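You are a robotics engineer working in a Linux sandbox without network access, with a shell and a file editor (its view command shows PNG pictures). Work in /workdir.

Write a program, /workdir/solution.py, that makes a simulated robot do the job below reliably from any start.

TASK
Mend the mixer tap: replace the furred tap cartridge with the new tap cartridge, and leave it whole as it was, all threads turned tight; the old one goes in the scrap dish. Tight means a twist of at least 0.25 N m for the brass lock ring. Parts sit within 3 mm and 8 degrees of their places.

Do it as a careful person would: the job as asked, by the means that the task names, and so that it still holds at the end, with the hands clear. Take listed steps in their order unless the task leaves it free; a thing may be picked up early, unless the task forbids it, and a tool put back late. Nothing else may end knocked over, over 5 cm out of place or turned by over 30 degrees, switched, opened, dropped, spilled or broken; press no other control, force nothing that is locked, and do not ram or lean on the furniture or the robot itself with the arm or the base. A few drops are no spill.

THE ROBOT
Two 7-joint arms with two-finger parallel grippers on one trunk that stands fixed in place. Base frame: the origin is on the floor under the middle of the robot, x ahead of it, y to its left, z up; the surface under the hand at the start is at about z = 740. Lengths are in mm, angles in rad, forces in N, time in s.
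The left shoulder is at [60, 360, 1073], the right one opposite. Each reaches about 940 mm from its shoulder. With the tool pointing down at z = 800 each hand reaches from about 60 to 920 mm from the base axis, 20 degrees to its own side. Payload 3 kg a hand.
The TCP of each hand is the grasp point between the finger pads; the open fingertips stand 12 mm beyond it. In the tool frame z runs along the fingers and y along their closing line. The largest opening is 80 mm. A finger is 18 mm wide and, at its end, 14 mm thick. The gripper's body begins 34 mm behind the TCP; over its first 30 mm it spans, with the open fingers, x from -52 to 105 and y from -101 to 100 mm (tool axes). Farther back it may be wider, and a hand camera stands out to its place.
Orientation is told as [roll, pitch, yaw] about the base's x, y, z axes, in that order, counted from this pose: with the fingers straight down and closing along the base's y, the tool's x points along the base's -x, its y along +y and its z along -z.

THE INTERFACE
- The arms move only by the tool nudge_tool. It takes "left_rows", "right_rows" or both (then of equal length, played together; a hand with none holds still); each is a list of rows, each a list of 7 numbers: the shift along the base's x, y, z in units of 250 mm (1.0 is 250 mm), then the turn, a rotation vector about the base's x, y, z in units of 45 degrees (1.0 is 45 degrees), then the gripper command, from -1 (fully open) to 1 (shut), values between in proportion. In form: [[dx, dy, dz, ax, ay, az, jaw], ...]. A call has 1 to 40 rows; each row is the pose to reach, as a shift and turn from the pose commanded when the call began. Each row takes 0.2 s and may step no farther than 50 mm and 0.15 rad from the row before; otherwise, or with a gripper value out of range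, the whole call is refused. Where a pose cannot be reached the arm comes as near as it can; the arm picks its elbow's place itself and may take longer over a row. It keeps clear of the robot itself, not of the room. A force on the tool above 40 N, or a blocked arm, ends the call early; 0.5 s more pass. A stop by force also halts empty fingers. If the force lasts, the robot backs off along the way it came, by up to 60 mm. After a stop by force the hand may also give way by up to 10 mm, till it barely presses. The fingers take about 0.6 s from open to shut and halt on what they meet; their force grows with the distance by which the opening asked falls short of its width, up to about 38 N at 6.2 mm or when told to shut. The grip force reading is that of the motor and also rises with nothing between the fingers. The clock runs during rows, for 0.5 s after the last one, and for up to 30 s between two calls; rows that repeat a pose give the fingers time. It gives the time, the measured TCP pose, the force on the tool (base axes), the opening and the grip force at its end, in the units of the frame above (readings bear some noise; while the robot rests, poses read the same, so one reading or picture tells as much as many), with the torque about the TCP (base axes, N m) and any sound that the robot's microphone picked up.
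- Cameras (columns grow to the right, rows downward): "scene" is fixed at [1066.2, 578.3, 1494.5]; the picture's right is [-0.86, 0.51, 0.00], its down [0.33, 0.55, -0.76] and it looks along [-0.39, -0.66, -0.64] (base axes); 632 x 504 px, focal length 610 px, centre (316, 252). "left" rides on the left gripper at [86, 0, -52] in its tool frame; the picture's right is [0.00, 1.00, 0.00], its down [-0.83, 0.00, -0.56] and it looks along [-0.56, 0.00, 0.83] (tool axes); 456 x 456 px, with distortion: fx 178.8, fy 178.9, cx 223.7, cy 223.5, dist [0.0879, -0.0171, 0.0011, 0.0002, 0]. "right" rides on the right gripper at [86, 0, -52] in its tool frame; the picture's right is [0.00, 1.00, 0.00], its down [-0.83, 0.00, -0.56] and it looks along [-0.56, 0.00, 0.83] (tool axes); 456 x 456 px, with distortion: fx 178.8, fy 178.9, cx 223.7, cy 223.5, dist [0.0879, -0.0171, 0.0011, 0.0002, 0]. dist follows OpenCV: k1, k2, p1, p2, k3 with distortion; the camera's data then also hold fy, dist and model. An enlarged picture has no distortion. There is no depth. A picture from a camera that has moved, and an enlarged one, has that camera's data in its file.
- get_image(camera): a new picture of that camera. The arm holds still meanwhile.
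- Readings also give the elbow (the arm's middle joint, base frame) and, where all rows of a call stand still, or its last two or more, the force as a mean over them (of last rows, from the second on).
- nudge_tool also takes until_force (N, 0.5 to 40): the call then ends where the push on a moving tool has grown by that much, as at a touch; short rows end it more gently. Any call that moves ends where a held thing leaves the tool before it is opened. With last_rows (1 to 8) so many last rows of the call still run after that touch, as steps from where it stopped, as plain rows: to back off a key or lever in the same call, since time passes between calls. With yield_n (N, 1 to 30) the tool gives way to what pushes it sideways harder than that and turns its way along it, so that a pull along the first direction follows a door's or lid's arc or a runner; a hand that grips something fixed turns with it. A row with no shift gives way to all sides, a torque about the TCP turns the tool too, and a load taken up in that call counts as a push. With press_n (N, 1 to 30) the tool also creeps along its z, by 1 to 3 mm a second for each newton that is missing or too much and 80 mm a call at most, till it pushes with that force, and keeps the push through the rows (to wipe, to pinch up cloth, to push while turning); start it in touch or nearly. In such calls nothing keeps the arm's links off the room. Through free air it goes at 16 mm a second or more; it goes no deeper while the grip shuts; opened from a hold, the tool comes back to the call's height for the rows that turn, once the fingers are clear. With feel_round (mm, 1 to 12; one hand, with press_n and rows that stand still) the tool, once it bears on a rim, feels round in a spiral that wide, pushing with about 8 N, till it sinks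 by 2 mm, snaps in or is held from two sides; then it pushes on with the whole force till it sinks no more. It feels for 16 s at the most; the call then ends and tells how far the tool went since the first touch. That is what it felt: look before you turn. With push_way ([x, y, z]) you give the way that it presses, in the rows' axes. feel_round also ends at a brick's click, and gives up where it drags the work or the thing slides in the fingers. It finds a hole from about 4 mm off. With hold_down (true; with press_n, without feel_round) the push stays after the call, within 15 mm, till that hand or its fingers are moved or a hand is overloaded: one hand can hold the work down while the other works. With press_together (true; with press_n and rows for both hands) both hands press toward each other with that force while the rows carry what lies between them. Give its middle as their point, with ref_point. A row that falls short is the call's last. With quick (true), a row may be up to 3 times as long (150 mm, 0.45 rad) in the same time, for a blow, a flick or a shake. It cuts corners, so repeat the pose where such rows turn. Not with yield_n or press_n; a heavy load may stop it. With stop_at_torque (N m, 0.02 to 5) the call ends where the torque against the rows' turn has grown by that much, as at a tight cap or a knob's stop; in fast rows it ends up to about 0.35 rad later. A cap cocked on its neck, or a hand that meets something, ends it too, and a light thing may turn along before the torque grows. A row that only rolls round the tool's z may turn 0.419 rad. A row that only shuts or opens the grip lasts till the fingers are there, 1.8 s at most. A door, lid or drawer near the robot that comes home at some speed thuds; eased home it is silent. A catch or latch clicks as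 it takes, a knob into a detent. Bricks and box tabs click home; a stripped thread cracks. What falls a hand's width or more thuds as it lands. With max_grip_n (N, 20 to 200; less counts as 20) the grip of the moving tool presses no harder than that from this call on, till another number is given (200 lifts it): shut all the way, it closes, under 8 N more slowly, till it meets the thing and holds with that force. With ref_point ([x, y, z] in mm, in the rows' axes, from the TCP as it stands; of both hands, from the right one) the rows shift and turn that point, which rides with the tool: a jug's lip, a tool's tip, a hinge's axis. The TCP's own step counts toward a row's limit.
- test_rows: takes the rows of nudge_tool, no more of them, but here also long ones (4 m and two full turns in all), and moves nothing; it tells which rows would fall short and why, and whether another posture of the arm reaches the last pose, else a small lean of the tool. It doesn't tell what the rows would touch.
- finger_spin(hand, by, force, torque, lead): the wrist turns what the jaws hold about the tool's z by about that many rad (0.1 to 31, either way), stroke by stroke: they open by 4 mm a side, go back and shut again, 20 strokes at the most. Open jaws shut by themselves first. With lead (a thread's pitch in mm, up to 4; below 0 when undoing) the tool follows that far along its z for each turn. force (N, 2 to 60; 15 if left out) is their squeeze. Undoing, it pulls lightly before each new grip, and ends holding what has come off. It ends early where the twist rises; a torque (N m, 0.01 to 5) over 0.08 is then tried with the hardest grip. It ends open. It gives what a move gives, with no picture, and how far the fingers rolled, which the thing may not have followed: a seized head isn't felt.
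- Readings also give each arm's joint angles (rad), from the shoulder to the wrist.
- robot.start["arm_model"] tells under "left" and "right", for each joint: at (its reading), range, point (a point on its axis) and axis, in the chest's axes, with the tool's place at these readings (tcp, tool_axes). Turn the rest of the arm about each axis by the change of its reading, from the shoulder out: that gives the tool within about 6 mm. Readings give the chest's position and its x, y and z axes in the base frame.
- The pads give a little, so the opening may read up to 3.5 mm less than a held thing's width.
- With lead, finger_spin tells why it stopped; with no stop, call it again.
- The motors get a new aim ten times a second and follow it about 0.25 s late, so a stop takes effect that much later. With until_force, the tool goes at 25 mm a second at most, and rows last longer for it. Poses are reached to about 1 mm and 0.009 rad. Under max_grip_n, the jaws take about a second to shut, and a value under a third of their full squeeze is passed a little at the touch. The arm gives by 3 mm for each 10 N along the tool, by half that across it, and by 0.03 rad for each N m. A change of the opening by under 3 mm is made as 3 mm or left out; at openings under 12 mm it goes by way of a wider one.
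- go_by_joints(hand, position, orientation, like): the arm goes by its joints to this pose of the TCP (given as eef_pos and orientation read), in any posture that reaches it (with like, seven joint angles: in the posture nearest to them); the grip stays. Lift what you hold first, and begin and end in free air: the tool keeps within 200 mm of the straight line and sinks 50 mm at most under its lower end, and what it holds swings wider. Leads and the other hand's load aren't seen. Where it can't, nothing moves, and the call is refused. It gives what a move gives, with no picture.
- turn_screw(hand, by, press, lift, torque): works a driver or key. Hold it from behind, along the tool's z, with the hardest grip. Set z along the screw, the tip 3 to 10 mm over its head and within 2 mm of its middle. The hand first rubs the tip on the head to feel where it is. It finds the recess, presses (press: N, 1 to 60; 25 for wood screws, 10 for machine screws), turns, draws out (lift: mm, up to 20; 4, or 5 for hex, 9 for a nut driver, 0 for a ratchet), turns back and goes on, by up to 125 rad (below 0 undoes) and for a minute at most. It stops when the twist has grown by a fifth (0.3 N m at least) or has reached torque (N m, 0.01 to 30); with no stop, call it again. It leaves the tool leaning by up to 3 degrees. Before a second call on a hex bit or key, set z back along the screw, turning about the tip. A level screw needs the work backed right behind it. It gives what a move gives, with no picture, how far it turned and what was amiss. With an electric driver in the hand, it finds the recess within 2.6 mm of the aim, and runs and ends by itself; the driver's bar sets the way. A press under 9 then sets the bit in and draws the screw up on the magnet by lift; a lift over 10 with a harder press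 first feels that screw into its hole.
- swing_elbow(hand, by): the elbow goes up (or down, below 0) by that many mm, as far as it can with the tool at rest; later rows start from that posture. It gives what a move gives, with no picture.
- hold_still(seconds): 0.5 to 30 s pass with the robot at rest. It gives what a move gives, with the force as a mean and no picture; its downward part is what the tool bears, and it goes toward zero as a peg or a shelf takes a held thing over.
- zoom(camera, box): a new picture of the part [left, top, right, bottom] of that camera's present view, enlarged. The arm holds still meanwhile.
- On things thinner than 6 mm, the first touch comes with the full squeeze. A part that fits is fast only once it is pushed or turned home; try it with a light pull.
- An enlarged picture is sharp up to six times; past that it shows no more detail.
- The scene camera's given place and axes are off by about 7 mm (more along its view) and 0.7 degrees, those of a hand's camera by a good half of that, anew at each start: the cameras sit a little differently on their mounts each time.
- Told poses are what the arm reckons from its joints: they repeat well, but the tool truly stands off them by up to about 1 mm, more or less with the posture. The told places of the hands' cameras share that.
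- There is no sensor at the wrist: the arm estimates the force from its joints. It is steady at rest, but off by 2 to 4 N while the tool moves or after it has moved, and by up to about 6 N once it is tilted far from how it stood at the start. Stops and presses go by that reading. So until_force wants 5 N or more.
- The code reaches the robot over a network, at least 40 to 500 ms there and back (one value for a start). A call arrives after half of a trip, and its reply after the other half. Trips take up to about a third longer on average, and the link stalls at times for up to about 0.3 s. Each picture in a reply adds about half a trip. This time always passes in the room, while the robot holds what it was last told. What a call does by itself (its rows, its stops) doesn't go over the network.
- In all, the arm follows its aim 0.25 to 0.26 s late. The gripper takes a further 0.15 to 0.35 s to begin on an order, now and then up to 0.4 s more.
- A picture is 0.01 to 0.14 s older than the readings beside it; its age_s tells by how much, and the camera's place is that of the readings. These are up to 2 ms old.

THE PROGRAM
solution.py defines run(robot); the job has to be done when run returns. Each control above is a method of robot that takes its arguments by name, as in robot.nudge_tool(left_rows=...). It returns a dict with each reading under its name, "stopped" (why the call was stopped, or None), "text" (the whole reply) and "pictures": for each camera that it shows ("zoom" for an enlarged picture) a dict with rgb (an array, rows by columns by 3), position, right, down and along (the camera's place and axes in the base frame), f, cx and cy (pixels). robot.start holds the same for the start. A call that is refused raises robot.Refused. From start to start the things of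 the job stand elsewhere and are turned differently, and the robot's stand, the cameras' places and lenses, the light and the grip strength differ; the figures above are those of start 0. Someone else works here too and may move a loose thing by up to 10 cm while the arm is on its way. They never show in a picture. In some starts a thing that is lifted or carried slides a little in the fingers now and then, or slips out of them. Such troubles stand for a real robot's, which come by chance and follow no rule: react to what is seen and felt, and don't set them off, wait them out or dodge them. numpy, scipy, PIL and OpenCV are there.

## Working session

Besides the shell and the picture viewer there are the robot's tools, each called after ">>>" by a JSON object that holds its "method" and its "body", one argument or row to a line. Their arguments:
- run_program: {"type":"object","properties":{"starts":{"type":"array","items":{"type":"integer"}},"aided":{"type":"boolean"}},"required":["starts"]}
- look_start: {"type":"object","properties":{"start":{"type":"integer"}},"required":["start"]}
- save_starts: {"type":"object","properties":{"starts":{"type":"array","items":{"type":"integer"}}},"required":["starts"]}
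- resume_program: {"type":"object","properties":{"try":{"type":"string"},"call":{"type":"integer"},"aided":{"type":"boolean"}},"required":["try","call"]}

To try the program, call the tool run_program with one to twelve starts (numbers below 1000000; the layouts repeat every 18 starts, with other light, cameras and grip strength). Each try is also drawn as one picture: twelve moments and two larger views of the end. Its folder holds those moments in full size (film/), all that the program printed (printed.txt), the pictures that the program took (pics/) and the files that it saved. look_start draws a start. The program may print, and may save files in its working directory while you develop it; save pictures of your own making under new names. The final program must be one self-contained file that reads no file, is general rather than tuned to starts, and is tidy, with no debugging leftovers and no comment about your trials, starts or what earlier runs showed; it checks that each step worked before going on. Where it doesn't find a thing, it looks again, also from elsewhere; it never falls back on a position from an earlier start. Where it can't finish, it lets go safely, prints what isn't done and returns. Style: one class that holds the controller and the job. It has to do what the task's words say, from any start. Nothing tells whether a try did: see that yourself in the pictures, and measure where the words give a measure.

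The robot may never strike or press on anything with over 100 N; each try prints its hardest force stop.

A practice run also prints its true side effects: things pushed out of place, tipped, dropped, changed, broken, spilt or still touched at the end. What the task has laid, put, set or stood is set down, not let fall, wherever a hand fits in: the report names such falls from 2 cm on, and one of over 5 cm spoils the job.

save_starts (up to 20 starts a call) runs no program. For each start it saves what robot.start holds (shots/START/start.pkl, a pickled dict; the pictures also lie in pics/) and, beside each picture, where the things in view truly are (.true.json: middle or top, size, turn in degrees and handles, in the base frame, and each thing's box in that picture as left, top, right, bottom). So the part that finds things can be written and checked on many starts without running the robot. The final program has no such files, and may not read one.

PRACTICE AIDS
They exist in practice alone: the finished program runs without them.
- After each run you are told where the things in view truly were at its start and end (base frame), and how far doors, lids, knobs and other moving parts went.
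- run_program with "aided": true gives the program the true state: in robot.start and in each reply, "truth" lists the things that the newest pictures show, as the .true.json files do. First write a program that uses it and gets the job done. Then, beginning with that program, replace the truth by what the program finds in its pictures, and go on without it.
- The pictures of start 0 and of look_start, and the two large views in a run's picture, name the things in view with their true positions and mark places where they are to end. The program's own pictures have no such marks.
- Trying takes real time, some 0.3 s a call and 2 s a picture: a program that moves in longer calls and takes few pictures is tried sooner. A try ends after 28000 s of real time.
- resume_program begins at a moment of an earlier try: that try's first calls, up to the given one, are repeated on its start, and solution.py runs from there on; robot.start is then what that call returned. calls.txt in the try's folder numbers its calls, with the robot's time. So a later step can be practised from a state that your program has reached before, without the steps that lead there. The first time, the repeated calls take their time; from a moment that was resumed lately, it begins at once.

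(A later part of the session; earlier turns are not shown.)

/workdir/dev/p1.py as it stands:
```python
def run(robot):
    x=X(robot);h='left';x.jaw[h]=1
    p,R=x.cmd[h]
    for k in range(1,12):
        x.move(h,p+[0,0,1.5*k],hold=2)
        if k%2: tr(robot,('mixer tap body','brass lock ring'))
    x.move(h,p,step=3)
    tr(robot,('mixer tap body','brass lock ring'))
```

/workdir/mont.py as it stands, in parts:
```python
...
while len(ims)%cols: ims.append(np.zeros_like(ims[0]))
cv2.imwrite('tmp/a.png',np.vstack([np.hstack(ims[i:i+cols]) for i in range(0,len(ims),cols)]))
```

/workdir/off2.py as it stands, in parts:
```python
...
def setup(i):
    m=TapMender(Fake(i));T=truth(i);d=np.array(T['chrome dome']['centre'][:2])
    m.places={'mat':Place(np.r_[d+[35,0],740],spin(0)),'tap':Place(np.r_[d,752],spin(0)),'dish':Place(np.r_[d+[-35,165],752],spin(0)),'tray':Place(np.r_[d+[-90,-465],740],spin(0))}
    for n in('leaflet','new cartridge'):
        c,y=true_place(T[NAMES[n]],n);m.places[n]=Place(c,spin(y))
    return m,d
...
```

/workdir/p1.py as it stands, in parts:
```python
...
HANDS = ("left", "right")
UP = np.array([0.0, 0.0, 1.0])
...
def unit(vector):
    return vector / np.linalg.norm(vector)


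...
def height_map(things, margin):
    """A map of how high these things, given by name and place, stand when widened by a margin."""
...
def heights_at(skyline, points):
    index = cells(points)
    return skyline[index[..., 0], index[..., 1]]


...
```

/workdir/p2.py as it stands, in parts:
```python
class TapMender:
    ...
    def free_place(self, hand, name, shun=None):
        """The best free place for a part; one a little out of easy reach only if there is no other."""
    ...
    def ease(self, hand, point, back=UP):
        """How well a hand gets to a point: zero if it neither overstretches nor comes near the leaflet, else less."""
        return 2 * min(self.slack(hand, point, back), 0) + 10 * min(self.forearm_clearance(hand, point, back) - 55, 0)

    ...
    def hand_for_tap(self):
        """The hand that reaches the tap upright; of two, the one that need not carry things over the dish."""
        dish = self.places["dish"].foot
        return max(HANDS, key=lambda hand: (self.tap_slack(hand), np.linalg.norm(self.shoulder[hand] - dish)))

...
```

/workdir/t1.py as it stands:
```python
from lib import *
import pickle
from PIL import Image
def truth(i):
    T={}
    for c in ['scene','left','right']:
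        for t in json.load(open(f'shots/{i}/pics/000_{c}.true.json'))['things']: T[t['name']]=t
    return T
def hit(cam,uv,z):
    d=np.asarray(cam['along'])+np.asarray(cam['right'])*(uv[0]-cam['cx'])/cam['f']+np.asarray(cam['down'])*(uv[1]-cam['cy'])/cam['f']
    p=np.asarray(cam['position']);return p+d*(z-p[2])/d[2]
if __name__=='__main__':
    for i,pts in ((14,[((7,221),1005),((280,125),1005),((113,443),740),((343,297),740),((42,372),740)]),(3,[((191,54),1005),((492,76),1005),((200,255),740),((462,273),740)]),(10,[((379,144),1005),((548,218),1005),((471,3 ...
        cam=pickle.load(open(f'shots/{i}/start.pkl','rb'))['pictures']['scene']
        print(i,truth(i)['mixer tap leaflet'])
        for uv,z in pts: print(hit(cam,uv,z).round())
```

```bash
cd /workdir && sed -n 760,1090p p2.py; cat dev.py; cat mkfinal.py
```

```text
        self.grip(taker, name)
        self.held[taker] = name
        self.let_go(giver)
        self.move(taker, point + way * 100, level)
        self.move(taker, point + way * 250, upright)
        self.move(giver, MEETING_POINT - way * 200, spin(yaw_of(shown)))
        return self.take_turn(taker)

    def fetch(self, name):
        """Takes a part from the table, upright; returns the hand and the part's yaw in it."""
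        for _ in range(4):
            hand = self.take_turn(self.hand_for(name))
            grip = self.pick_up(hand, name)
            tilt = np.arccos(np.clip(grip.turn.apply(UP)[2], -1, 1))
            if tilt < 0.1:
                return hand, yaw_of(grip.turn)
            self.park(hand if tilt < 1.0 else self.hand_over(hand, name, grip))
        raise RuntimeError(f"the {name} does not stay upright")

    # ------------------------------------------------------------------ taking the tap apart

    def reach_for(self, hand, yaw):
        """Grips the topmost part on the tap; returns how far above its seat that was."""
        name = self.fitted[-1]
        part = PARTS[name]
        self.opening[hand] = part.opening
        self.over_tap(hand, yaw)
        lift = self.topmost(hand)[0]
        lift *= lift > 3.5
        point = self.on_axis(part.seat + part.hold + lift)
        try:
            self.close_in(hand, name, point, self.lean(hand, point + UP * 45) * spin(yaw))
        except RuntimeError:
            self.fitted.remove(name)
            raise
        return lift

    def lift_off(self, hand):
        """Pulls the gripped part up and off the tap."""
        name = self.fitted[-1]
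        way, clear = (30.0, 885.0) if "cartridge" in name else (12.0, 917.0)
        self.nudge(hand, UP * way, pace=way / 9, rest=2)
        if self.now[hand + "_ft_force"][2] < -12:
            self.nudge(hand, UP * -way, pace=1.5, until_force=20.0)
            raise RuntimeError(f"the tap rises with the {name}")
        self.fitted.remove(name)
        self.nudge(hand, UP * max(clear + PARTS[name].hold - self.aim[hand][0][2], 0.0), pace=5.0)

    def regrip_ring(self, hand, yaw, turns_left):
        """Turns the open fingers back to a yaw and grips the ring again, so many turns from being home."""
        part = PARTS["ring"]
        self.roll(hand, yaw - self.yaw(hand))
        self.move(hand, self.on_axis(part.seat + part.hold + THREAD_PITCH * np.clip(turns_left, 0, 3)), spin(yaw))
        self.grip(hand, "ring")
        self.held[hand] = "ring"

    def unscrew_ring(self, hand):
        """Turns the ring, stroke by stroke, till a light pull lifts it."""
        low, high = self.yaw_range(hand, self.on_axis(0))
        stroke, turned = min(high - low, 4.8), 0.0
        self.reach_for(hand, low)
        while turned < 40.0:
            self.roll(hand, 0.6, THREAD_PITCH, swing=0.1)
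            self.roll(hand, stroke - 0.6, THREAD_PITCH, swing=0.3)
            turned += stroke
            if turned > 15.0:
                before = self.tcp(hand)[2]
                if not self.nudge(hand, UP * 5, pace=1.0, until_force=6.0):
                    return
                self.nudge(hand, UP * (before - self.tcp(hand)[2]))
            self.let_go(hand)
            self.regrip_ring(hand, low, turned / (2 * np.pi))
        raise RuntimeError("the lock ring does not come off")

    def locate(self, name):
        """Notes where a part has got to that has slipped away: on the table, or else back on the tap."""
        if name in self.fitted or name in self.places:
            return
        for _ in range(3):
            self.strays = []
            if any(self.find(self.take_turn(hand), name) for hand in sorted(HANDS, key=self.is_withdrawn)):
                return
            area, largest = max(self.strays, key=lambda stray: stray[0], default=(0.0, None))
            seen = [middle for _, middle in self.strays if np.linalg.norm(middle - largest) < 30.0]
            if area < PART_AREA or not self.shove(name, np.mean(seen, axis=0)):
                break
        self.shoves[name] = []
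        if len(self.fitted) != PARTS[name].layer:
            raise RuntimeError(f"the {name} is nowhere to be seen")
        self.fitted.append(name)

    def take_off(self, name):
        """Sees to it that a part is off the tap and on the table."""
        self.locate(name)
        if name in self.fitted:
            hand = self.take_turn(self.hand_for_tap())
            if name == "ring":
                self.unscrew_ring(hand)
            else:
                self.reach_for(hand, self.tap_yaw(hand))
            self.lift_off(hand)
            self.park(hand)
        elif self.in_dish(name):
            self.park(self.fetch(name)[0])

    def in_dish(self, name):
        return name in self.places and np.abs(local(self.places[name].foot, self.places["dish"])[:2]).max() < 45

    def over_dish(self, hand):
        """Goes over the dish, wherever it stands by now."""
        for _ in range(3):
            self.travel(hand, np.r_[self.places["dish"].foot[:2], CARRY_Z], 0.0)
            if np.linalg.norm(self.confirm(hand, "dish", 20.0).foot[:2] - self.tcp(hand)[:2]) < 25.0:
                return
        raise RuntimeError("the dish does not stay in its place")

    def is_scrapped(self, name):
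        """Looks whether a part that is off the tap lies in the dish."""
        if self.in_dish(name):
            hand = self.take_turn(self.hand_for_dish())
            self.over_dish(hand)
            self.confirm(hand, name, 20.0)
        return self.in_dish(name)

    def take_for_dish(self, hand, name):
        """Gets a part into a hand, upright or lying; returns where its middle is from the TCP."""
        if name in self.fitted:
            self.reach_for(self.take_turn(hand), self.tap_yaw(hand))
            self.lift_off(hand)
            return np.zeros(3)
        taker = self.take_turn(self.hand_for(name))
        grip = self.pick_up(taker, name)
        if taker == hand:
            return grip.foot + grip.turn.apply(UP * PARTS[name].height / 2)
        if is_upright(grip):
            raise RuntimeError(f"the {name} has to be set down for the other hand")
        self.hand_over(taker, name, grip)
        return np.zeros(3)

    def scrap(self, name):
        """Sees to it that a part is in the dish."""
        self.locate(name)
        if self.is_scrapped(name):
            return
        hand = self.hand_for_dish()
        middle = self.take_for_dish(hand, name) * [1, 1, 0]
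        self.over_dish(hand)
        skyline = self.skyline("dish", 10.0)
        for yaw in (0.0, 0.8, -0.8, np.pi / 2, -np.pi / 2):
            foot = self.places["dish"].foot + UP * 4 - spin(yaw).apply(middle)
            if hand_fits(skyline, foot + UP * PARTS[name].hold, spin(yaw), PARTS[name].opening):
                self.set_down(hand, name, Place(foot, spin(yaw)), yaw)
                break
        else:
            raise RuntimeError("there is no room for the hand at the dish")
        if not self.is_scrapped(name):
            raise RuntimeError(f"the {name} is not in the dish")

    # ------------------------------------------------------------------ building it up

    def seat(self, hand, height):
        """Lowers a held part to its rest; where it bears on a rim, feels for the way in."""
        self.lower(hand, height - 4, height)
        if self.tcp(hand)[2] > height + 4.0:
            self.nudge(hand, rest=2, press_n=10.0, feel_round=3.0)

    def put_on(self, name):
        """Fetches a part and sets it on the tap, the right way round; returns the hand that did so."""
        part, period = PARTS[name], LOOKS[name].period
        hand, own = self.fetch(name)
        yaw = self.usable_yaw(hand, self.on_axis(0), yaw_of(self.places["tap"].turn) - own, period or 2 * np.pi)
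        if yaw is None and period:
            raise RuntimeError(f"the wrist cannot turn the {name} the right way round")
        yaw = yaw or 0.0
        self.over_tap(hand, yaw)
        slide, tilt = self.slide_in_hand(hand, name, own)
        if slide > 6.0 or abs(tilt) > 0.11 or not self.has_width(hand, [part.width]):
            raise RuntimeError(f"the {name} has slid in the fingers")
        hold = part.hold + slide * (slide > 2.0)
        above = 887.0 if "cartridge" in name else 917.0
        lean = self.lean(hand, self.on_axis(above + hold))
        self.move(hand, self.on_axis(above) + lean.apply(UP) * hold, lean * spin(yaw))
        rest = part.seat + hold + (3 * THREAD_PITCH if name == "ring" else 0.0)
        if "cartridge" in name:
            self.seat(hand, rest + 17)
            if self.tcp(hand)[2] > rest + 11:
                self.nudge(hand, self.on_axis(rest + 11) - self.aim[hand][0], pace=2.0, until_force=12.0)
        self.seat(hand, rest)
        for angle in (0.12, -0.24, 0.12):
            if self.tcp(hand)[2] > rest + (3.0 if "cartridge" in name else 8.0):
                self.roll(hand, angle, swing=0.02, press_n=18.0)
        if self.tcp(hand)[2] > rest + 8.0:
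            raise RuntimeError(f"the {name} does not go on")
        self.let_go(hand)
        self.fitted.append(name)
        self.rise(hand, 45)
        return hand

    def press_home(self, hand, name):
        """Presses on a part's top with the fingertips till it snaps in, and feels whether its height is right."""
        part = PARTS[name]
        top = part.seat + part.height + FINGERTIP
        self.opening[hand] = 23.0 if name == "dome" else 0.0
        for _ in range(2):
            self.go(hand, self.on_axis(top + 14), self.yaw(hand))
            self.nudge(hand, UP * -45, pace=4.0, until_force=32.0)
            height, has_snapped = self.tcp(hand)[2] - top, "snap" in self.now["text"]
            print(name, "pressed", round(height, 1), "snap" in self.now["text"], end=" | ")
            self.rise(hand, 45)
            if has_snapped:
                break
        if abs(height) > 4.5:
            raise RuntimeError(f"the {name} stands {height:.1f} mm off its seat")

    def withstands(self, hand, twist):
        """Turns the gripped ring on with the hardest grip, and lets go; returns whether it bore a twist in N m."""
        self.held[hand] = None
        self.now = self.robot.finger_spin(hand=hand, by=1.0, force=60.0, torque=twist, lead=THREAD_PITCH)
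        self.opening[hand], self.aim[hand] = self.width(hand), (self.tcp(hand), self.turn(hand))
        return "rose to the torque" in self.now["text"]

    def screw_tight(self, hand):
        """Turns the ring down, stroke by stroke, till it withstands well over the twist that counts as tight."""
        low, high = self.yaw_range(hand, self.on_axis(0))
        stroke, turned = min(high - low, 4.8), 0.0
        self.opening[hand] = PARTS["ring"].opening
        self.travel(hand, self.on_axis(925.0), high)
        while turned < 40.0:
            self.regrip_ring(hand, high, 3.0 - turned / (2 * np.pi))
            start = self.yaw(hand)
            stopped = self.roll(hand, -stroke, THREAD_PITCH, swing=0.25 if turned < 12 else 0.12, stop_at_torque=0.35)
            turned += max(start - self.yaw(hand), 1.0)
            if stopped: print("turned", round(turned, 2), end=" | ")
            if not stopped and turned < 24.0:
                self.let_go(hand)
            elif self.withstands(hand, 0.38 if turned < 24.0 else 0.3):
                self.rise(hand, 60)
                return
        raise RuntimeError("the lock ring does not get tight")

    def fit(self, name):
        """Puts a part on the tap, makes it fast and looks whether it sits right."""
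        if name not in self.places:
            self.take_off(name)
        hand = self.put_on(name)
        if name != "new cartridge" and hand != self.hand_for_tap():
            hand = self.take_turn(self.hand_for_tap())
            self.over_tap(hand, 0.0)
        if name == "ring":
            self.screw_tight(hand)
        elif name in ("dome", "lever"):
            self.press_home(hand, name)
        self.opening[hand] = PARTS[name].opening
        self.over_tap(hand, self.tap_yaw(hand))
        lift, turned = self.topmost(hand)
        if lift > 2.0 or abs(turned) > 0.09:
            raise RuntimeError(f"the {name} does not sit right")

    # ------------------------------------------------------------------ the job

    def get_bearings(self):
        """Finds the things on the table and sets both hands' cameras."""
        hand = self.take_turn("right")
        self.travel(hand, self.lookouts(hand)[0], 0.0)
        for name in ("mat", "tap"):
            self.search(hand, name)
        self.calibrate(hand)
        self.find_leaflet(hand)
        for name in ("mat", "dish", "new cartridge"):
            self.search(hand, name)
        self.survey(hand)
        self.find(hand, "tray")
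        self.calibrate(self.take_turn("left"))
        self.survey("left")

    def regroup(self):
        """Frees both hands after a mishap: a loose part is set down, anything else let go."""
        for hand in sorted(HANDS, key=lambda hand: self.held[hand] is not None):
            self.is_at_aim(hand)
            loose = self.held[hand] not in self.fitted + [None]
            if not loose and self.opening[hand] == 0:
                self.let_go(hand)
            self.rise(hand, max(CARRY_Z - self.tcp(hand)[2], 0.0))
            if loose:
                self.park(self.take_turn(hand))

    def persist(self, step, *names):
        """Does a step, starting it afresh after each mishap; returns whether it got done."""
        for attempt in range(ATTEMPTS):
            try:
                if attempt:
                    self.regroup()
                step(*names)
                return True
            except Exception as mishap:
                print("Mishap:", mishap, self.robot.n, type(mishap).__name__ * (type(mishap) != RuntimeError), end=" | ")
        return False

    def finish(self):
        self.regroup()
        for hand in sorted(HANDS, key=lambda hand: self.tcp(hand)[2]):
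            self.withdraw(hand)

    def unload(self):
        """Lowers whatever a hand still holds till it rests on something, and lets go."""
        for hand in HANDS:
            if self.held[hand]:
                self.nudge(hand, UP * (TABLE_Z + FINGERTIP - self.tcp(hand)[2]), pace=10.0, until_force=6.0)
                self.let_go(hand)
                self.rise(hand, 100)

    def mend(self):
        steps = [("finding the things", self.get_bearings)]
        steps += [(f"taking the {name} off", self.take_off, name) for name in ("lever", "dome", "ring")]
        steps += [("scrapping the old cartridge", self.scrap, "old cartridge")]
        steps += [(f"fitting the {name}", self.fit, name) for name in ("new cartridge", "ring", "dome", "lever")]
        steps += [("making sure that the old cartridge is still in the dish", self.scrap, "old cartridge")]
        while steps and self.persist(*steps[0][1:]):
            del steps[0]
        if not self.persist(self.finish):
            self.persist(self.unload)
        print("Not done: " + ", ".join(step[0] for step in steps) if steps else "The tap is mended.")


import json, traceback, pickle
NAMES={'lever':'tap lever','dome':'chrome dome','ring':'brass lock ring','old cartridge':'furred tap cartridge','new cartridge':'new tap cartridge','dish':'scrap dish','tap':'mixer tap body','leaflet':'mixer tap leaflet','tray':'ironing tray'}
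class Proxy:
    def __init__(s,r):
        s.r=r;s.start=r.start;s.Refused=r.Refused;s.n=0;s.log=open('log.txt','w');s.truth={};s.fresh={};s.take(r.start);s.meta=[];s.last=r.start;s.drop=None
    def take(s,rep):
        t=rep.get('truth')
        if isinstance(t,dict): t=t['things']
        if t is not None and rep.get('pictures'): s.fresh={x['name']:x for x in t}
        for x in t or []: s.truth[x['name']]=x
        return t
    def __getattr__(s,name):
        def f(**kw):
            if name=='nudge_tool' and s.drop is not None:
                key='left_rows' if 'left_rows' in kw else 'right_rows';rows=kw[key];k=int(s.drop[0]*len(rows))
                rows=[r[:6]+[r[6] if i<k else 1-(s.drop[1]+14)/40] for i,r in enumerate(rows[:k+3])]
                r1=s.r.nudge_tool(**{key:rows});s.n+=1
                if DROPS: print('DROP',s.drop[2],s.n,end=' | ')
                print(s.n,'DROP',s.drop,file=s.log)
                kw={key:[[0,0,0,0,0,0,1]]};rep=dict(s.r.nudge_tool(**kw));rep['stopped']='left the tool';s.drop=None
            else: rep=getattr(s.r,name)(**kw)
            s.n+=1;t=s.take(rep)
            st='/'.join(fr.name for fr in traceback.extract_stack()[:-1] if fr.name not in('run','mend','<module>','nudge','picture','look','persist','<genexpr>') and 'solution' in fr.filename)
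            if name=='finger_spin':
                s.last=rep;print('spin',rep.get('fingers rolled'),rep['stopped'] is not None,end=' | ')
            if name=='nudge_tool':
                s.last=rep
                h='left' if 'left_rows' in kw else 'right';r=np.array(kw[h+'_rows'][-1])
                ex=[t[:170] for t in rep['text'].split('\n') if not t.startswith(('left_','right_','chest','time','right joints','left joints'))]
                print(s.n,rep['time'],st,h[0],len(kw[h+'_rows']),(r[:3]*250).round(1).tolist(),round(r[5]*np.pi/4,2),{k:v for k,v in kw.items() if 'rows' not in k} or '','->',rep[h+'_eef_pos'],rep[h+'_orientation'],'F',rep[h+'_ft_force'],'Tz',rep[h+'_torque'][2],'w',rep[h+'_gripper_width'],'g',rep[h+'_grip_force'],'el',rep[h+'_elbow'][2],ex or '',file=s.log,flush=True)
                for e in ex:
                    if 'leant' in e or 'thud' in e or 'crack' in e or 'left the' in e or 'knock' in e: print('!!',s.n,st,e[:70],end=' | ')
            else:
                print(s.n,st,name,kw,file=s.log,flush=True)
                if name in('zoom','get_image'):
                    s.meta.append(dict(n=s.n,st=st,kw=kw,tag=None,now={k:v for k,v in s.last.items() if k.startswith(('left_','right_'))},truth=t))
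                    if t: print('      ',[(x['name'][:7],x.get('centre',x.get('top')),x.get('yaw'),x.get('tilt')) for x in t if x['name'] in NAMES.values()],file=s.log,flush=True)
            return rep
        return f
def true_place(t,name):
    c=np.array(t['centre'],float);c[2]=t['foot_top_z'][0];y=np.radians(t['yaw']-90)
    c-=spin(y).apply([{'lever':26.5,'tap':27.4,'leaflet':-96.5}.get(name,0),0,0])
    return c,y+(np.pi/2 if name=='tray' else 0)
SEED=0
DROPS={'lever':1,'dome':1,'ring':1,'old cartridge':1,'new cartridge':1}
class Dev(TapMender):
    def nudge(s,hand,shift=(0,0,0),turn=(0,0,0),**kw):
        name=s.held[hand]
        if not hasattr(s,'rng'): s.rng=np.random.default_rng(int(s.robot.start['pictures']['scene']['rgb'].sum())+SEED);s.left=dict(DROPS)
        if name and name not in s.fitted and 'until_force' not in kw and np.linalg.norm(shift)>45 and s.left.get(name,0)>0 and s.rng.random()<(0.45 if 'old' in name else 0.25):
            s.left[name]-=1;s.robot.drop=(s.rng.random()*0.7,PARTS[name].width,name)
        return super().nudge(hand,shift,turn,**kw)
    def note(s,kind,hand,name,score,res,view):
        r=s.robot;t=r.fresh.get(NAMES.get(name)) or r.truth.get(NAMES.get(name));old='' if NAMES.get(name) in r.fresh else ' (old truth)'
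        m=r.meta[-1];m['tag']=kind+' '+name;m['fix']=s.mount_error[hand].tolist();m['score']=float(score);m['fitted']=list(s.fitted)
        line=f'{r.n} NOTE {kind} {name} {score:.2f} ';bad=False
        if kind=='height':
            res,tu=res;best=max(res);line+=f'lift {best[1]} turned {np.degrees(tu):.1f} '+' '.join(f'{f[0]*100:.0f}' for f in res)
            if t: line+=f" true {t['foot_top_z'][0]-PARTS[name].seat} {t['yaw']}{old}"
            bad=best[1]>1.6 or abs(tu)>0.05
        elif kind=='hand':
            line+=f'slide {res[0]:.1f} tilt {np.degrees(res[1]):.1f}'
            if t: line+=f" true {s.tcp(hand)[2]-(t['centre'][2]-t['size'][2]/2+PARTS[name].hold):.1f} tilt {t['tilt']}{old}"
            bad=abs(res[0])>2 or abs(res[1])>0.06
        else:
            m['place']=[res.foot.tolist(),res.turn.as_rotvec().tolist()]
            line+=f'{res.foot.round(1)} yaw {np.degrees(yaw_of(res.turn)):.1f} up {res.turn.apply(UP)[2]:.1f}'
            if t:
                c,y=true_place(t,name);e=(res.foot-c)[:2];ey=np.degrees(wrap(yaw_of(res.turn)-y,2*np.pi if name=='lever' else np.pi/2 if name=='dish' else np.pi)) if name not in('dome','ring') else 0
                line+=f' err {e.round(1)} {ey:.1f}{old}';bad=(abs(e).max()>(2.2 if kind in('top','calibrate') else 10) or abs(ey)>6) and (kind!='recognise' or score>LOOKS[name].score) and not t['tilt']>20
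            if kind=='calibrate': line+=f' fix {view[:3].round(1)}'
        print(line,file=r.log,flush=True)
        if bad: print(line[:150],end=' | ')
def run(robot):
    import io,contextlib,re
    r=Proxy(robot);m=Dev(r);buf=io.StringIO()
    try:
        with contextlib.redirect_stdout(buf): m.mend()
        t=buf.getvalue();print(t,file=r.log,flush=True)
        t=re.sub(r'(spin|turned|dome pressed|lever pressed|\d+ NOTE)[^|]*\| ','',t)
        for a,b in(('Mishap: ',''),('the ',''),(' out of fingers',''),(' cartridge','C'),('cannot be gripped as it lies','nogrip'),('is nowhere to be seen','lost'),('  ',' '),(' | ','|')): t=t.replace(a,b)
        print(t[:700])
    except Exception as e:
        print('FAIL',repr(e),r.n);traceback.print_exc(file=r.log);r.log.flush();r.get_image(camera='scene')
    json.dump(r.meta,open('meta.json','w'))
    print('time',m.now['time'],'calls',r.n)
import re
s=open('p1.py').read()+open('p2.py').read()
s=re.sub(r'^ *self\.note\(.*\n','',s,flags=re.M)
s=re.sub(r'^ *(if stopped: )?print\((name, "pressed"|"turned").*\n','',s,flags=re.M)
s=re.sub(r'print\("Mishap:", mishap, .*','print("Mishap:", mishap)',s)
s+='\n\ndef run(robot):\n    TapMender(robot).mend()\n'
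open('solution.py','w').write(s)
compile(s,'solution.py','exec')
print(len(s.split('\n')),'lines; long:',[i+1 for i,l in enumerate(s.split('\n')) if len(l)>120]);print(re.findall(r'print\(.*',s))
```

```bash
cd /workdir && python3 mkfinal.py && cat off2.py && cat off7.py && cat t14.py && ls; ls tries 2>/dev/null | tail -3
```

```text
1498 lines; long: []
['print("Mishap:", mishap)', 'print("Not done: " + ", ".join(step[0] for step in steps) if steps else "The tap is mended.")']
"offline planner harness"
import pickle,sys,time
exec(open('p1.py').read()+open('p2.py').read()+open('dev.py').read())
from t1 import truth
class Fake:
    def __init__(s,i): s.start=pickle.load(open(f'shots/{i}/start.pkl','rb'))
def setup(i):
    m=TapMender(Fake(i));T=truth(i);d=np.array(T['chrome dome']['centre'][:2])
    m.places={'mat':Place(np.r_[d+[35,0],740],spin(0)),'tap':Place(np.r_[d,752],spin(0)),'dish':Place(np.r_[d+[-35,165],752],spin(0)),'tray':Place(np.r_[d+[-90,-465],740],spin(0))}
    for n in('leaflet','new cartridge'):
        c,y=true_place(T[NAMES[n]],n);m.places[n]=Place(c,spin(y))
    return m,d
if __name__=='__main__':
  for i in range(18):
    m,d=setup(i);t=time.time();main='left' if m.slack('left',m.on_axis(932.))>=0 else 'right';out=[]
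    for n in('lever','dome','ring'):
        m.fitted.remove(n)
        try: p=m.places[n]=m.free_place(main,n);out.append((n,(p.foot-np.r_[d,0]).round().astype(int).tolist(),round(yaw_of(p.turn),1),round(m.forearm_clearance(main,p.foot+UP*13.5)),round(m.grip_yaw(main,n,p),1)))
        except RuntimeError as e: out.append(str(e))
    p=m.places['new cartridge']
    try: y=m.grip_yaw('right','new cartridge',p);out.append(('cart',round(y,2),round(wrap(y-yaw_of(p.turn),np.pi),2)))
    except RuntimeError as e: out.append(str(e))
    print(i,main[0],str(out).replace('np.float64',''),round(time.time()-t,1))
from off2 import *
import time
for i,p in ((17,(861,-63,765)),(2,(871,61,756)),(6,(918,27,764)),(17,(850,-40,765)),(4,(860,0,765)),(13,(768,-52,760)),(4,(640,0,760))):
    m,d=setup(i);m.places.pop('new cartridge');p=np.array(p,float);print(i,p)
    for st in ((48, 4), (48, 21), (-8, 13)):
        t=time.time();S=list(m.level_strokes(p,*st));b=m.best_push(S)
        print('  ',st,len(S),b and (round(b.merit),b.hand,np.int32(b.start).tolist(),np.int32(b.stroke).tolist(),round(b.yaw,1),b.tilt),round(time.time()-t,1))
import glob,re,numpy as np,ast
n=0
for f in sorted(glob.glob('runs/0[1-4]*/log.txt')):
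    last={};out=[];seen=False;call=0
    for l in open(f):
        m=re.match(r'(\d+) ',l)
        if m: call=int(m[1])
        if l.startswith('       [('):
            seen=True
            for x in ast.literal_eval(l.strip()):
                k=x[0];c=np.array(x[1])
                if k not in('brass l','tap lev','chrome ','new tap','furred ','scrap d'): continue
                if k in last and c[2]<790 and last[k][0][2]<790 and np.linalg.norm(c-last[k][0])>12: out.append((k,last[k][1],call,last[k][0].astype(int).tolist(),(c-last[k][0]).astype(int).tolist(),x[3]))
                last[k]=(c,call)
        elif re.search(r'DROP|left the|shove |pick_up/rise|fetch/rise',l):
            if re.search(r'DROP|left the',l): last={}
            elif 'shove' in l: last={}
            else:
                p=np.array(eval(re.search(r'-> (\[.*?\])',l)[1]));last={k:v for k,v in last.items() if np.linalg.norm((v[0]-p)[:2])>45}
        elif 'set_down/let_go' in l:
            pass
    n+=seen
    if out: print(f.split('/')[1],out[:3])
print(n)
__pycache__
acc.py
aided.py
arm.py
cal.py
cal2.py
core.py
data.py
dev
dev.py
ds.py
dv.py
e1.py
e40.py
e41.py
e42.py
e43.py
e44.py
e45.py
ed.py
fix.pkl
keep_024.py
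keep_030.py
keep_031.py
keep_039.py
lab.py
lib.py
lv.sh
mk.sh
mkfinal.py
mklab.sh
mont.py
off.py
off2.py
off3.py
off4.py
off5.py
off6.py
off7.py
ov.py
p1.py
p1_039.py
p1_v1.py
p1_v2.py
p1_v3.py
p1_v4.py
p1_v5.py
p2.py
p2_039.py
p2_v1.py
p2_v2.py
p2_v3.py
p2_v4.py
p2_v5.py
pics
pl.py
prm.py
runs
shapes.py
shots
solution.py
start0
t1.py
t10.py
t11.py
t12.py
t13.py
t14.py
t15.py
t16.py
t2.py
t3.py
t4.py
t5.py
t6.py
t7.py
t8.py
t9.py
tb.py
tl.py
tl2.py
tmp
ts.py
tt.py
tv.py
v1.py
vis.py
```

```bash
cd /workdir && cat > off8.py <<'EOF'
"map of where a dome is grippable, with parking places"
from off2 import *
ims=[]
for i in (0,7,4,3,5,12,2,8):
    m,d=setup(i);hand=m.hand_for_tap()
    im=np.zeros((64,100,3),np.uint8)
    for a,x in enumerate(range(-200,440,10)):
        for b,y in enumerate(range(-500,500,10)):
            p=np.r_[d+[x,y],765.]
            e=max(m.ease(h,p) for h in HANDS)
            im[a,b]=(0,160,0) if e>=0 else (0,160,160) if e>-250 else (0,0,160)
    sk=height_map(m.places,0.5)
    for a,x in enumerate(range(-200,440,10)):
        for b,y in enumerate(range(-500,500,10)):
            h=heights_at(sk,np.r_[d+[x,y],0]);
            if h>753: im[a,b]//=3
            elif h>745: im[a,b]+=60
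    im=cv2.resize(im,None,fx=5,fy=5,interpolation=0)
    out=[]
    for n in('lever','dome','ring'):
        m.fitted.remove(n)
        p=m.places[n]=m.free_place(hand,n);q=p.foot[:2]-d;out.append(q.round().tolist())
        c=(int((q[1]+505)/2),int((q[0]+205)/2));cv2.circle(im,c,11,(255,255,255),-1);cv2.circle(im,c,50,(255,255,255),1)
    cv2.putText(im,f'{i} {hand}',(5,310),0,0.7,(255,255,255),2);ims.append(im);print(i,hand,out)
cv2.imwrite('tmp/a.png',np.vstack([np.hstack(ims[k:k+2]) for k in range(0,8,2)]))
EOF
python3 off8.py; python3 t14.py | cut -c1-260
```

```text
0 left [[-18.0, 408.0], [-90.0, 432.0], [42.0, 456.0]]
7 left [[90.0, 168.0], [-6.0, 276.0], [78.0, 108.0]]
4 right [[30.0, -156.0], [6.0, -276.0], [78.0, -288.0]]
3 right [[66.0, -144.0], [54.0, -276.0], [-54.0, -300.0]]
5 right [[78.0, -144.0], [6.0, -192.0], [-6.0, -276.0]]
12 right [[6.0, -168.0], [6.0, -300.0], [-6.0, -108.0]]
2 right [[90.0, -120.0], [138.0, -192.0], [-54.0, -132.0]]
8 right [[-30.0, -144.0], [138.0, -180.0], [30.0, -192.0]]
019_start0 [('tap lev', 54, 60, [795, 460, 787], [0, 0, -31], 0), ('chrome ', 70, 77, [696, 473, 783], [0, 0, -30], 0)]
019_start12 [('chrome ', 73, 79, [792, -360, 783], [-1, 0, -30], 0)]
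021_start0 [('tap lev', 53, 60, [797, 448, 775], [-6, -1, -19], 0), ('chrome ', 71, 78, [696, 472, 783], [0, 1, -30], 0), ('brass l', 109, 164, [780, 508, 779], [1, 0, -31], 0)]
021_start1 [('tap lev', 52, 58, [795, 351, 785], [-1, 0, -29], 0), ('chrome ', 68, 75, [696, 364, 782], [0, 0, -29], 0), ('brass l', 106, 122, [768, 412, 778], [1, 0, -30], 0)]
021_start12 [('chrome ', 71, 77, [793, -359, 783], [0, 0, -30], 0)]
021_start8 [('brass l', 105, 120, [617, 215, 779], [0, 1, -31], 0)]
024_start201 [('tap lev', 250, 253, [766, 242, 756], [57, 31, 0], 0)]
024_start205 [('brass l', 129, 168, [800, 379, 748], [68, 6, 0], 0)]
024_start207 [('chrome ', 222, 225, [813, 328, 753], [54, -4, 0], 0)]
029_start235 [('brass l', 175, 181, [726, 287, 760], [10, -6, -4], 25)]
029_start237 [('new tap', 1439, 1447, [727, -176, 764], [-35, -3, 1], 90)]
030_start310 [('chrome ', 223, 226, [730, -236, 753], [75, -43, 0], 0)]
030_start317 [('chrome ', 225, 228, [740, -42, 765], [-49, -1, 0], 0)]
033_start362 [('chrome ', 326, 332, [688, -80, 765], [37, -59, 0], 0), ('chrome ', 332, 336, [725, -139, 765], [10, -17, 0], 0)]
038_start382 [('brass l', 627, 631, [717, 315, 748], [-50, 84, 0], 0)]
040_start509 [('tap lev', 314, 317, [779, -53, 768], [-86, -25, 0], 0)]
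040_start511 [('brass l', 178, 184, [801, 199, 760], [51, -49, 0], 0)]
040_start517 [('tap lev', 91, 99, [744, -154, 768], [42, 52, 0], 0)]
73
```

View /workdir/tmp/a.png

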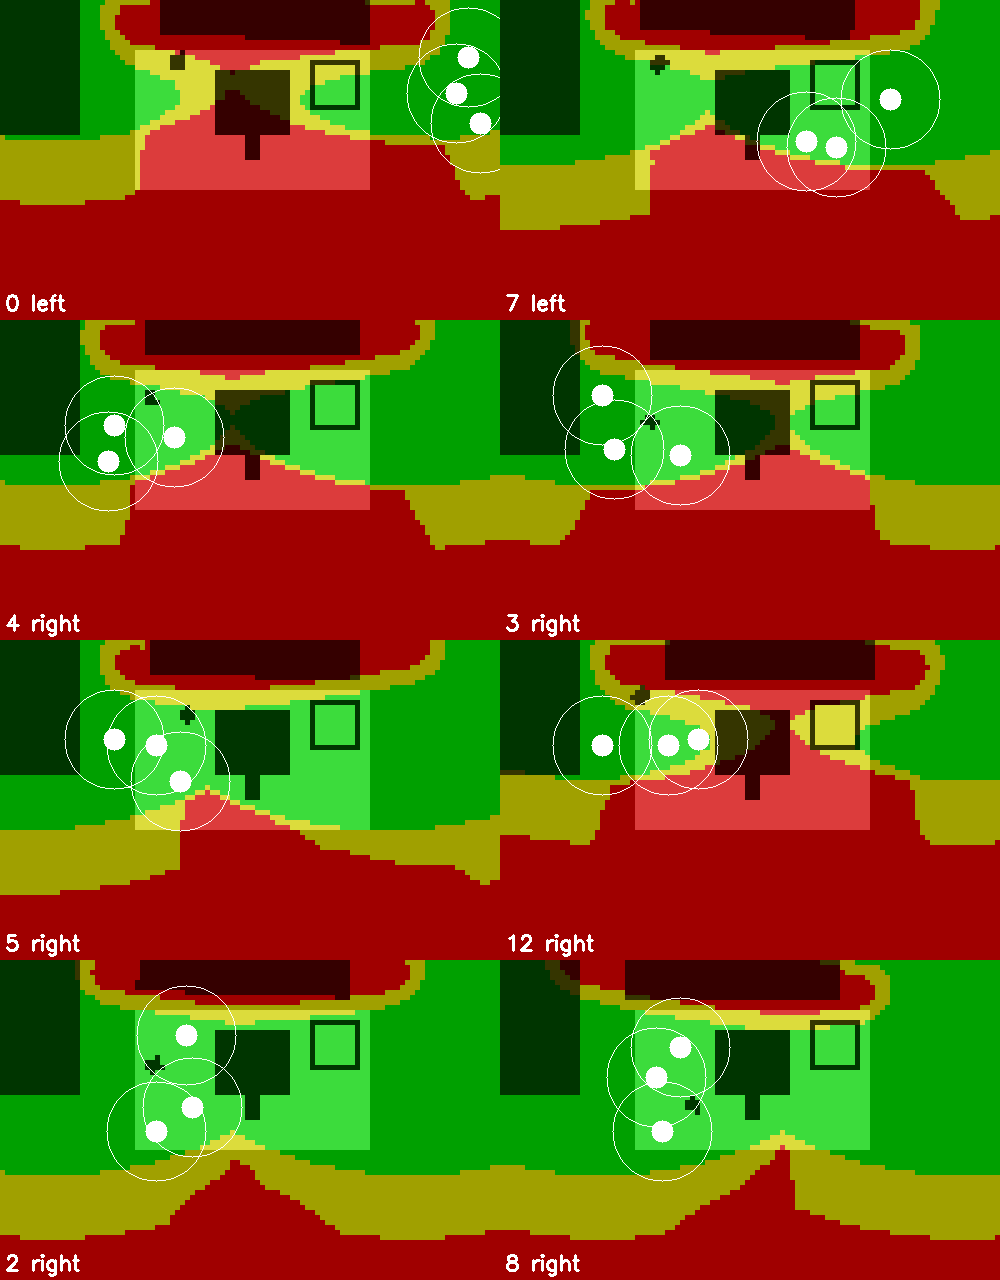

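```bash
cd /workdir && cat lv.sh; cat runs/040_start511/printed.txt | cut -c1-900; grep -n "shove" runs/040_start511/log.txt | cut -c1-330 | head -40
```

```text
#!/bin/bash
# lv.sh run from to
grep -v '^      ' runs/$1/log.txt | awk -v a=$2 -v b=$3 '$1>=a && $1<=b' | grep -v -E 'zoom|get_image' | sed -E -e 's/^([0-9]+) [0-9.]+ ([a-z_]+\/)*([a-z_]+\/[a-z_]+) /\1 \3 /' -e 's/stopped in row ([0-9]+) \([a-z]+ hand\): /STOP\1 /' -e "s/the force on the tool changed by as much.*/touch/" -e 's/, /,/g' | cut -c1-${4:-230}
DROP oldC 140|oldC slipped 141|ring nogrip 200|ring nogrip 216|ring nogrip 225|fingers missed ring 254|ring nogrip 264|fingers missed ring 292|ring nogrip 302|fingers missed ring 332|ring nogrip 342|fingers missed ring 372|ring nogrip 382|fingers missed ring 412|Not done: fitting ring, fitting dome, fitting lever, making sure that oldC is still in dish

time 757.2 calls 418
292:192 344.2 fit/put_on/fetch/pick_up/shove/travel/go/move l 12 [137.7, 50.8, 0.0] -1.57  -> [802.0, 169.9, 1080.6] [0.005, 0.002, -1.571] F [-0.7, -0.6, 0.8] Tz 0.04 w 0.0 g 22.9 el 1223.9 
293:193 345.8 fit/put_on/fetch/pick_up/shove/travel/go/move l 3 [30.7, -7.8, -115.0] 0.0  -> [832.9, 162.7, 964.1] [0.032, -0.005, -1.567] F [0.0, -1.7, -0.6] Tz 0.24 w 0.0 g 22.6 el 1175.0 
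294:194 346.8 fit/put_on/fetch/pick_up/shove/go/move l 1 [0.0, 0.0, -20.0] 0.0  -> [832.7, 162.3, 945.4] [0.032, -0.005, -1.567] F [1.8, -0.9, 1.6] Tz -0.09 w 0.0 g 22.5 el 1172.0 
295:195 348.1 fit/put_on/fetch/pick_up/shove/go/move l 3 [0.0, 0.0, -118.0] 0.0  -> [832.7, 162.1, 827.0] [0.007, -0.005, -1.568] F [-0.2, -2.3, 1.7] Tz 0.01 w 0.0 g 23.2 el 1114.1 
296:196 352.6 fit/put_on/fetch/pick_up/shove/lower l 17 [-0.0, -0.0, -50.0] 0.0 {'until_force': 6.0} -> [832.8, 162.7, 780.7] [0.007, -0.005, -1.568] F [-0.4, 0.3, 1.2] Tz 0.2 w 0.0 g 22.2 el 1080.0 ["stopped in row 17 (left hand): the force on the tool changed by as much as was asked; the commanded pose now lies on the row's li
297:197 354.0 fit/put_on/fetch/pick_up/shove/lower l 2 [-0.0, -0.0, -3.7] 0.0 {'until_force': 6.0} -> [832.9, 162.7, 780.7] [0.007, -0.005, -1.568] F [-0.1, -0.1, 0.3] Tz 0.19 w 0.0 g 21.8 el 1079.1 ["stopped in row 2 (left hand): the force on the tool changed by as much as was asked; the commanded pose now lies on the row's lin
298:198 357.2 fit/put_on/fetch/pick_up/shove l 12 [-17.2, 41.6, 0.0] 0.0 {'press_n': 8.0, 'push_way': [0, 0, -1]} -> [815.7, 203.5, 765.4] [0.007, 0.0, -1.569] F [0.6, -0.8, 0.2] Tz 0.1 w 0.0 g 22.8 el 1128.2 
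299:199 359.8 fit/put_on/fetch/pick_up/shove/rise l 8 [0.0, 0.0, 199.6] 0.0  -> [815.5, 203.8, 965.3] [0.005, 0.002, -1.569] F [0.3, -3.2, 1.3] Tz 0.07 w 0.0 g 23.0 el 1218.0 
300:200 361.4 fit/put_on/fetch/pick_up/shove/let_go/jaws l 1 [0.0, 0.0, 0.0] 0.0  -> [815.5, 203.7, 965.4] [0.005, 0.002, -1.569] F [0.3, -3.1, 1.2] Tz 0.05 w 40.0 g 0.0 el 1218.0 
312:209 376.3 fit/put_on/fetch/pick_up/shove/travel/go/move l 17 [146.2, 92.9, 0.0] -2.36  -> [810.8, 213.3, 1080.4] [0.009, 0.006, -2.36] F [0.1, -0.1, -0.2] Tz 0.07 w 0.0 g 23.4 el 1229.9 
313:210 377.8 fit/put_on/fetch/pick_up/shove/travel/go/move l 3 [10.9, -2.1, -115.0] -0.0  -> [821.9, 210.7, 964.3] [0.002, 0.0, -2.356] F [1.1, 1.4, -0.4] Tz 0.1 w 0.0 g 23.3 el 1208.2 
314:211 378.8 fit/put_on/fetch/pick_up/shove/go/move l 1 [0.0, 0.0, -20.0] 0.0  -> [821.4, 211.3, 945.2] [0.004, 0.0, -2.356] F [1.6, -0.4, -1.2] Tz 0.04 w 0.0 g 23.6 el 1204.9 
315:212 380.4 fit/put_on/fetch/pick_up/shove/go/move l 3 [0.0, 0.0, -116.0] 0.0  -> [821.7, 210.5, 828.9] [0.004, 0.0, -2.356] F [-0.1, -1.0, -0.2] Tz 0.19 w 0.0 g 23.8 el 1159.0 
316:213 384.6 fit/put_on/fetch/pick_up/shove/lower l 17 [-0.0, -0.0, -50.0] 0.0 {'until_force': 6.0} -> [821.6, 210.6, 779.7] [0.004, 0.0, -2.356] F [0.1, -0.9, 1.0] Tz 0.1 w 0.0 g 23.5 el 1129.0 
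317:214 388.2 fit/put_on/fetch/pick_up/shove l 17 [29.8, -46.2, 38.0] 0.0 {'until_force': 14.0} -> [843.8, 174.6, 808.3] [0.002, 0.0, -2.356] F [1.8, -0.9, 0.6] Tz 0.21 w 0.0 g 23.3 el 1048.9 ['left hand out of reach, approached as far as the arm can: row 14 (row 14: the arm is stretched; short by 4.0 mm and 0.0 rad)']
318:215 390.5 fit/put_on/fetch/pick_up/shove/rise l 7 [0.0, 0.0, 156.7] 0.0  -> [842.2, 175.5, 943.4] [0.005, 0.002, -2.356] F [0.6, -0.4, -0.2] Tz 0.09 w 0.0 g 23.9 el 1116.1 ['left hand out of reach, approached as far as the arm can: row 7 (row 7: the arm is stretched; short by 23.0 mm and 0.0 rad)']
319:216 391.9 fit/put_on/fetch/pick_up/shove/let_go/jaws l 1 [0.0, 0.0, 0.0] 0.0  -> [842.3, 175.5, 943.3] [0.003, 0.0, -2.356] F [0.8, -0.5, -0.4] Tz 0.09 w 40.0 g 0.1 el 1116.1 
```

```bash
cd /workdir && cat > off9.py <<'EOF'
"map of where a part is grippable with a leaning hand"
from off2 import *
ims=[]
for i in (0,7,4,3,5,12,2,8):
    m,d=setup(i);hand=m.hand_for_tap()
    im=np.zeros((64,100,3),np.uint8)
    for a,x in enumerate(range(-200,440,10)):
        for b,y in enumerate(range(-500,500,10)):
            p=np.r_[d+[x,y],765.]
            e=max(m.ease(h,p) for h in HANDS)
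            def el(h,t):
                ax=unit(np.cross(p-m.shoulder[h],UP));return m.ease(h,p,Rotation.from_rotvec(ax*t).apply(UP))
            im[a,b]=(0,160,0) if e>=0 else (0,160,160) if e>-250 else (160,100,0) if max(el(h,0.45) for h in HANDS)>-100 else (160,0,160) if max(el(h,0.7) for h in HANDS)>-100 else (0,0,160)
    sk=height_map(m.places,0.5)
    for a,x in enumerate(range(-200,440,10)):
        for b,y in enumerate(range(-500,500,10)):
            h=heights_at(sk,np.r_[d+[x,y],0]);
            if h>753: im[a,b]//=3
            elif h>745: im[a,b]+=60
    im=cv2.resize(im,None,fx=5,fy=5,interpolation=0)
    cv2.putText(im,f'{i} {hand}',(5,310),0,0.7,(255,255,255),2);ims.append(im)
print(m.upper_arm,m.forearm,m.wrist_length,m.wrist_offset)
cv2.imwrite('tmp/a.png',np.vstack([np.hstack(ims[k:k+2]) for k in range(0,8,2)]))
EOF
python3 off9.py
```

```text
326.56971690590046 392.6844662066479 207.00226 88.0445021275741
```

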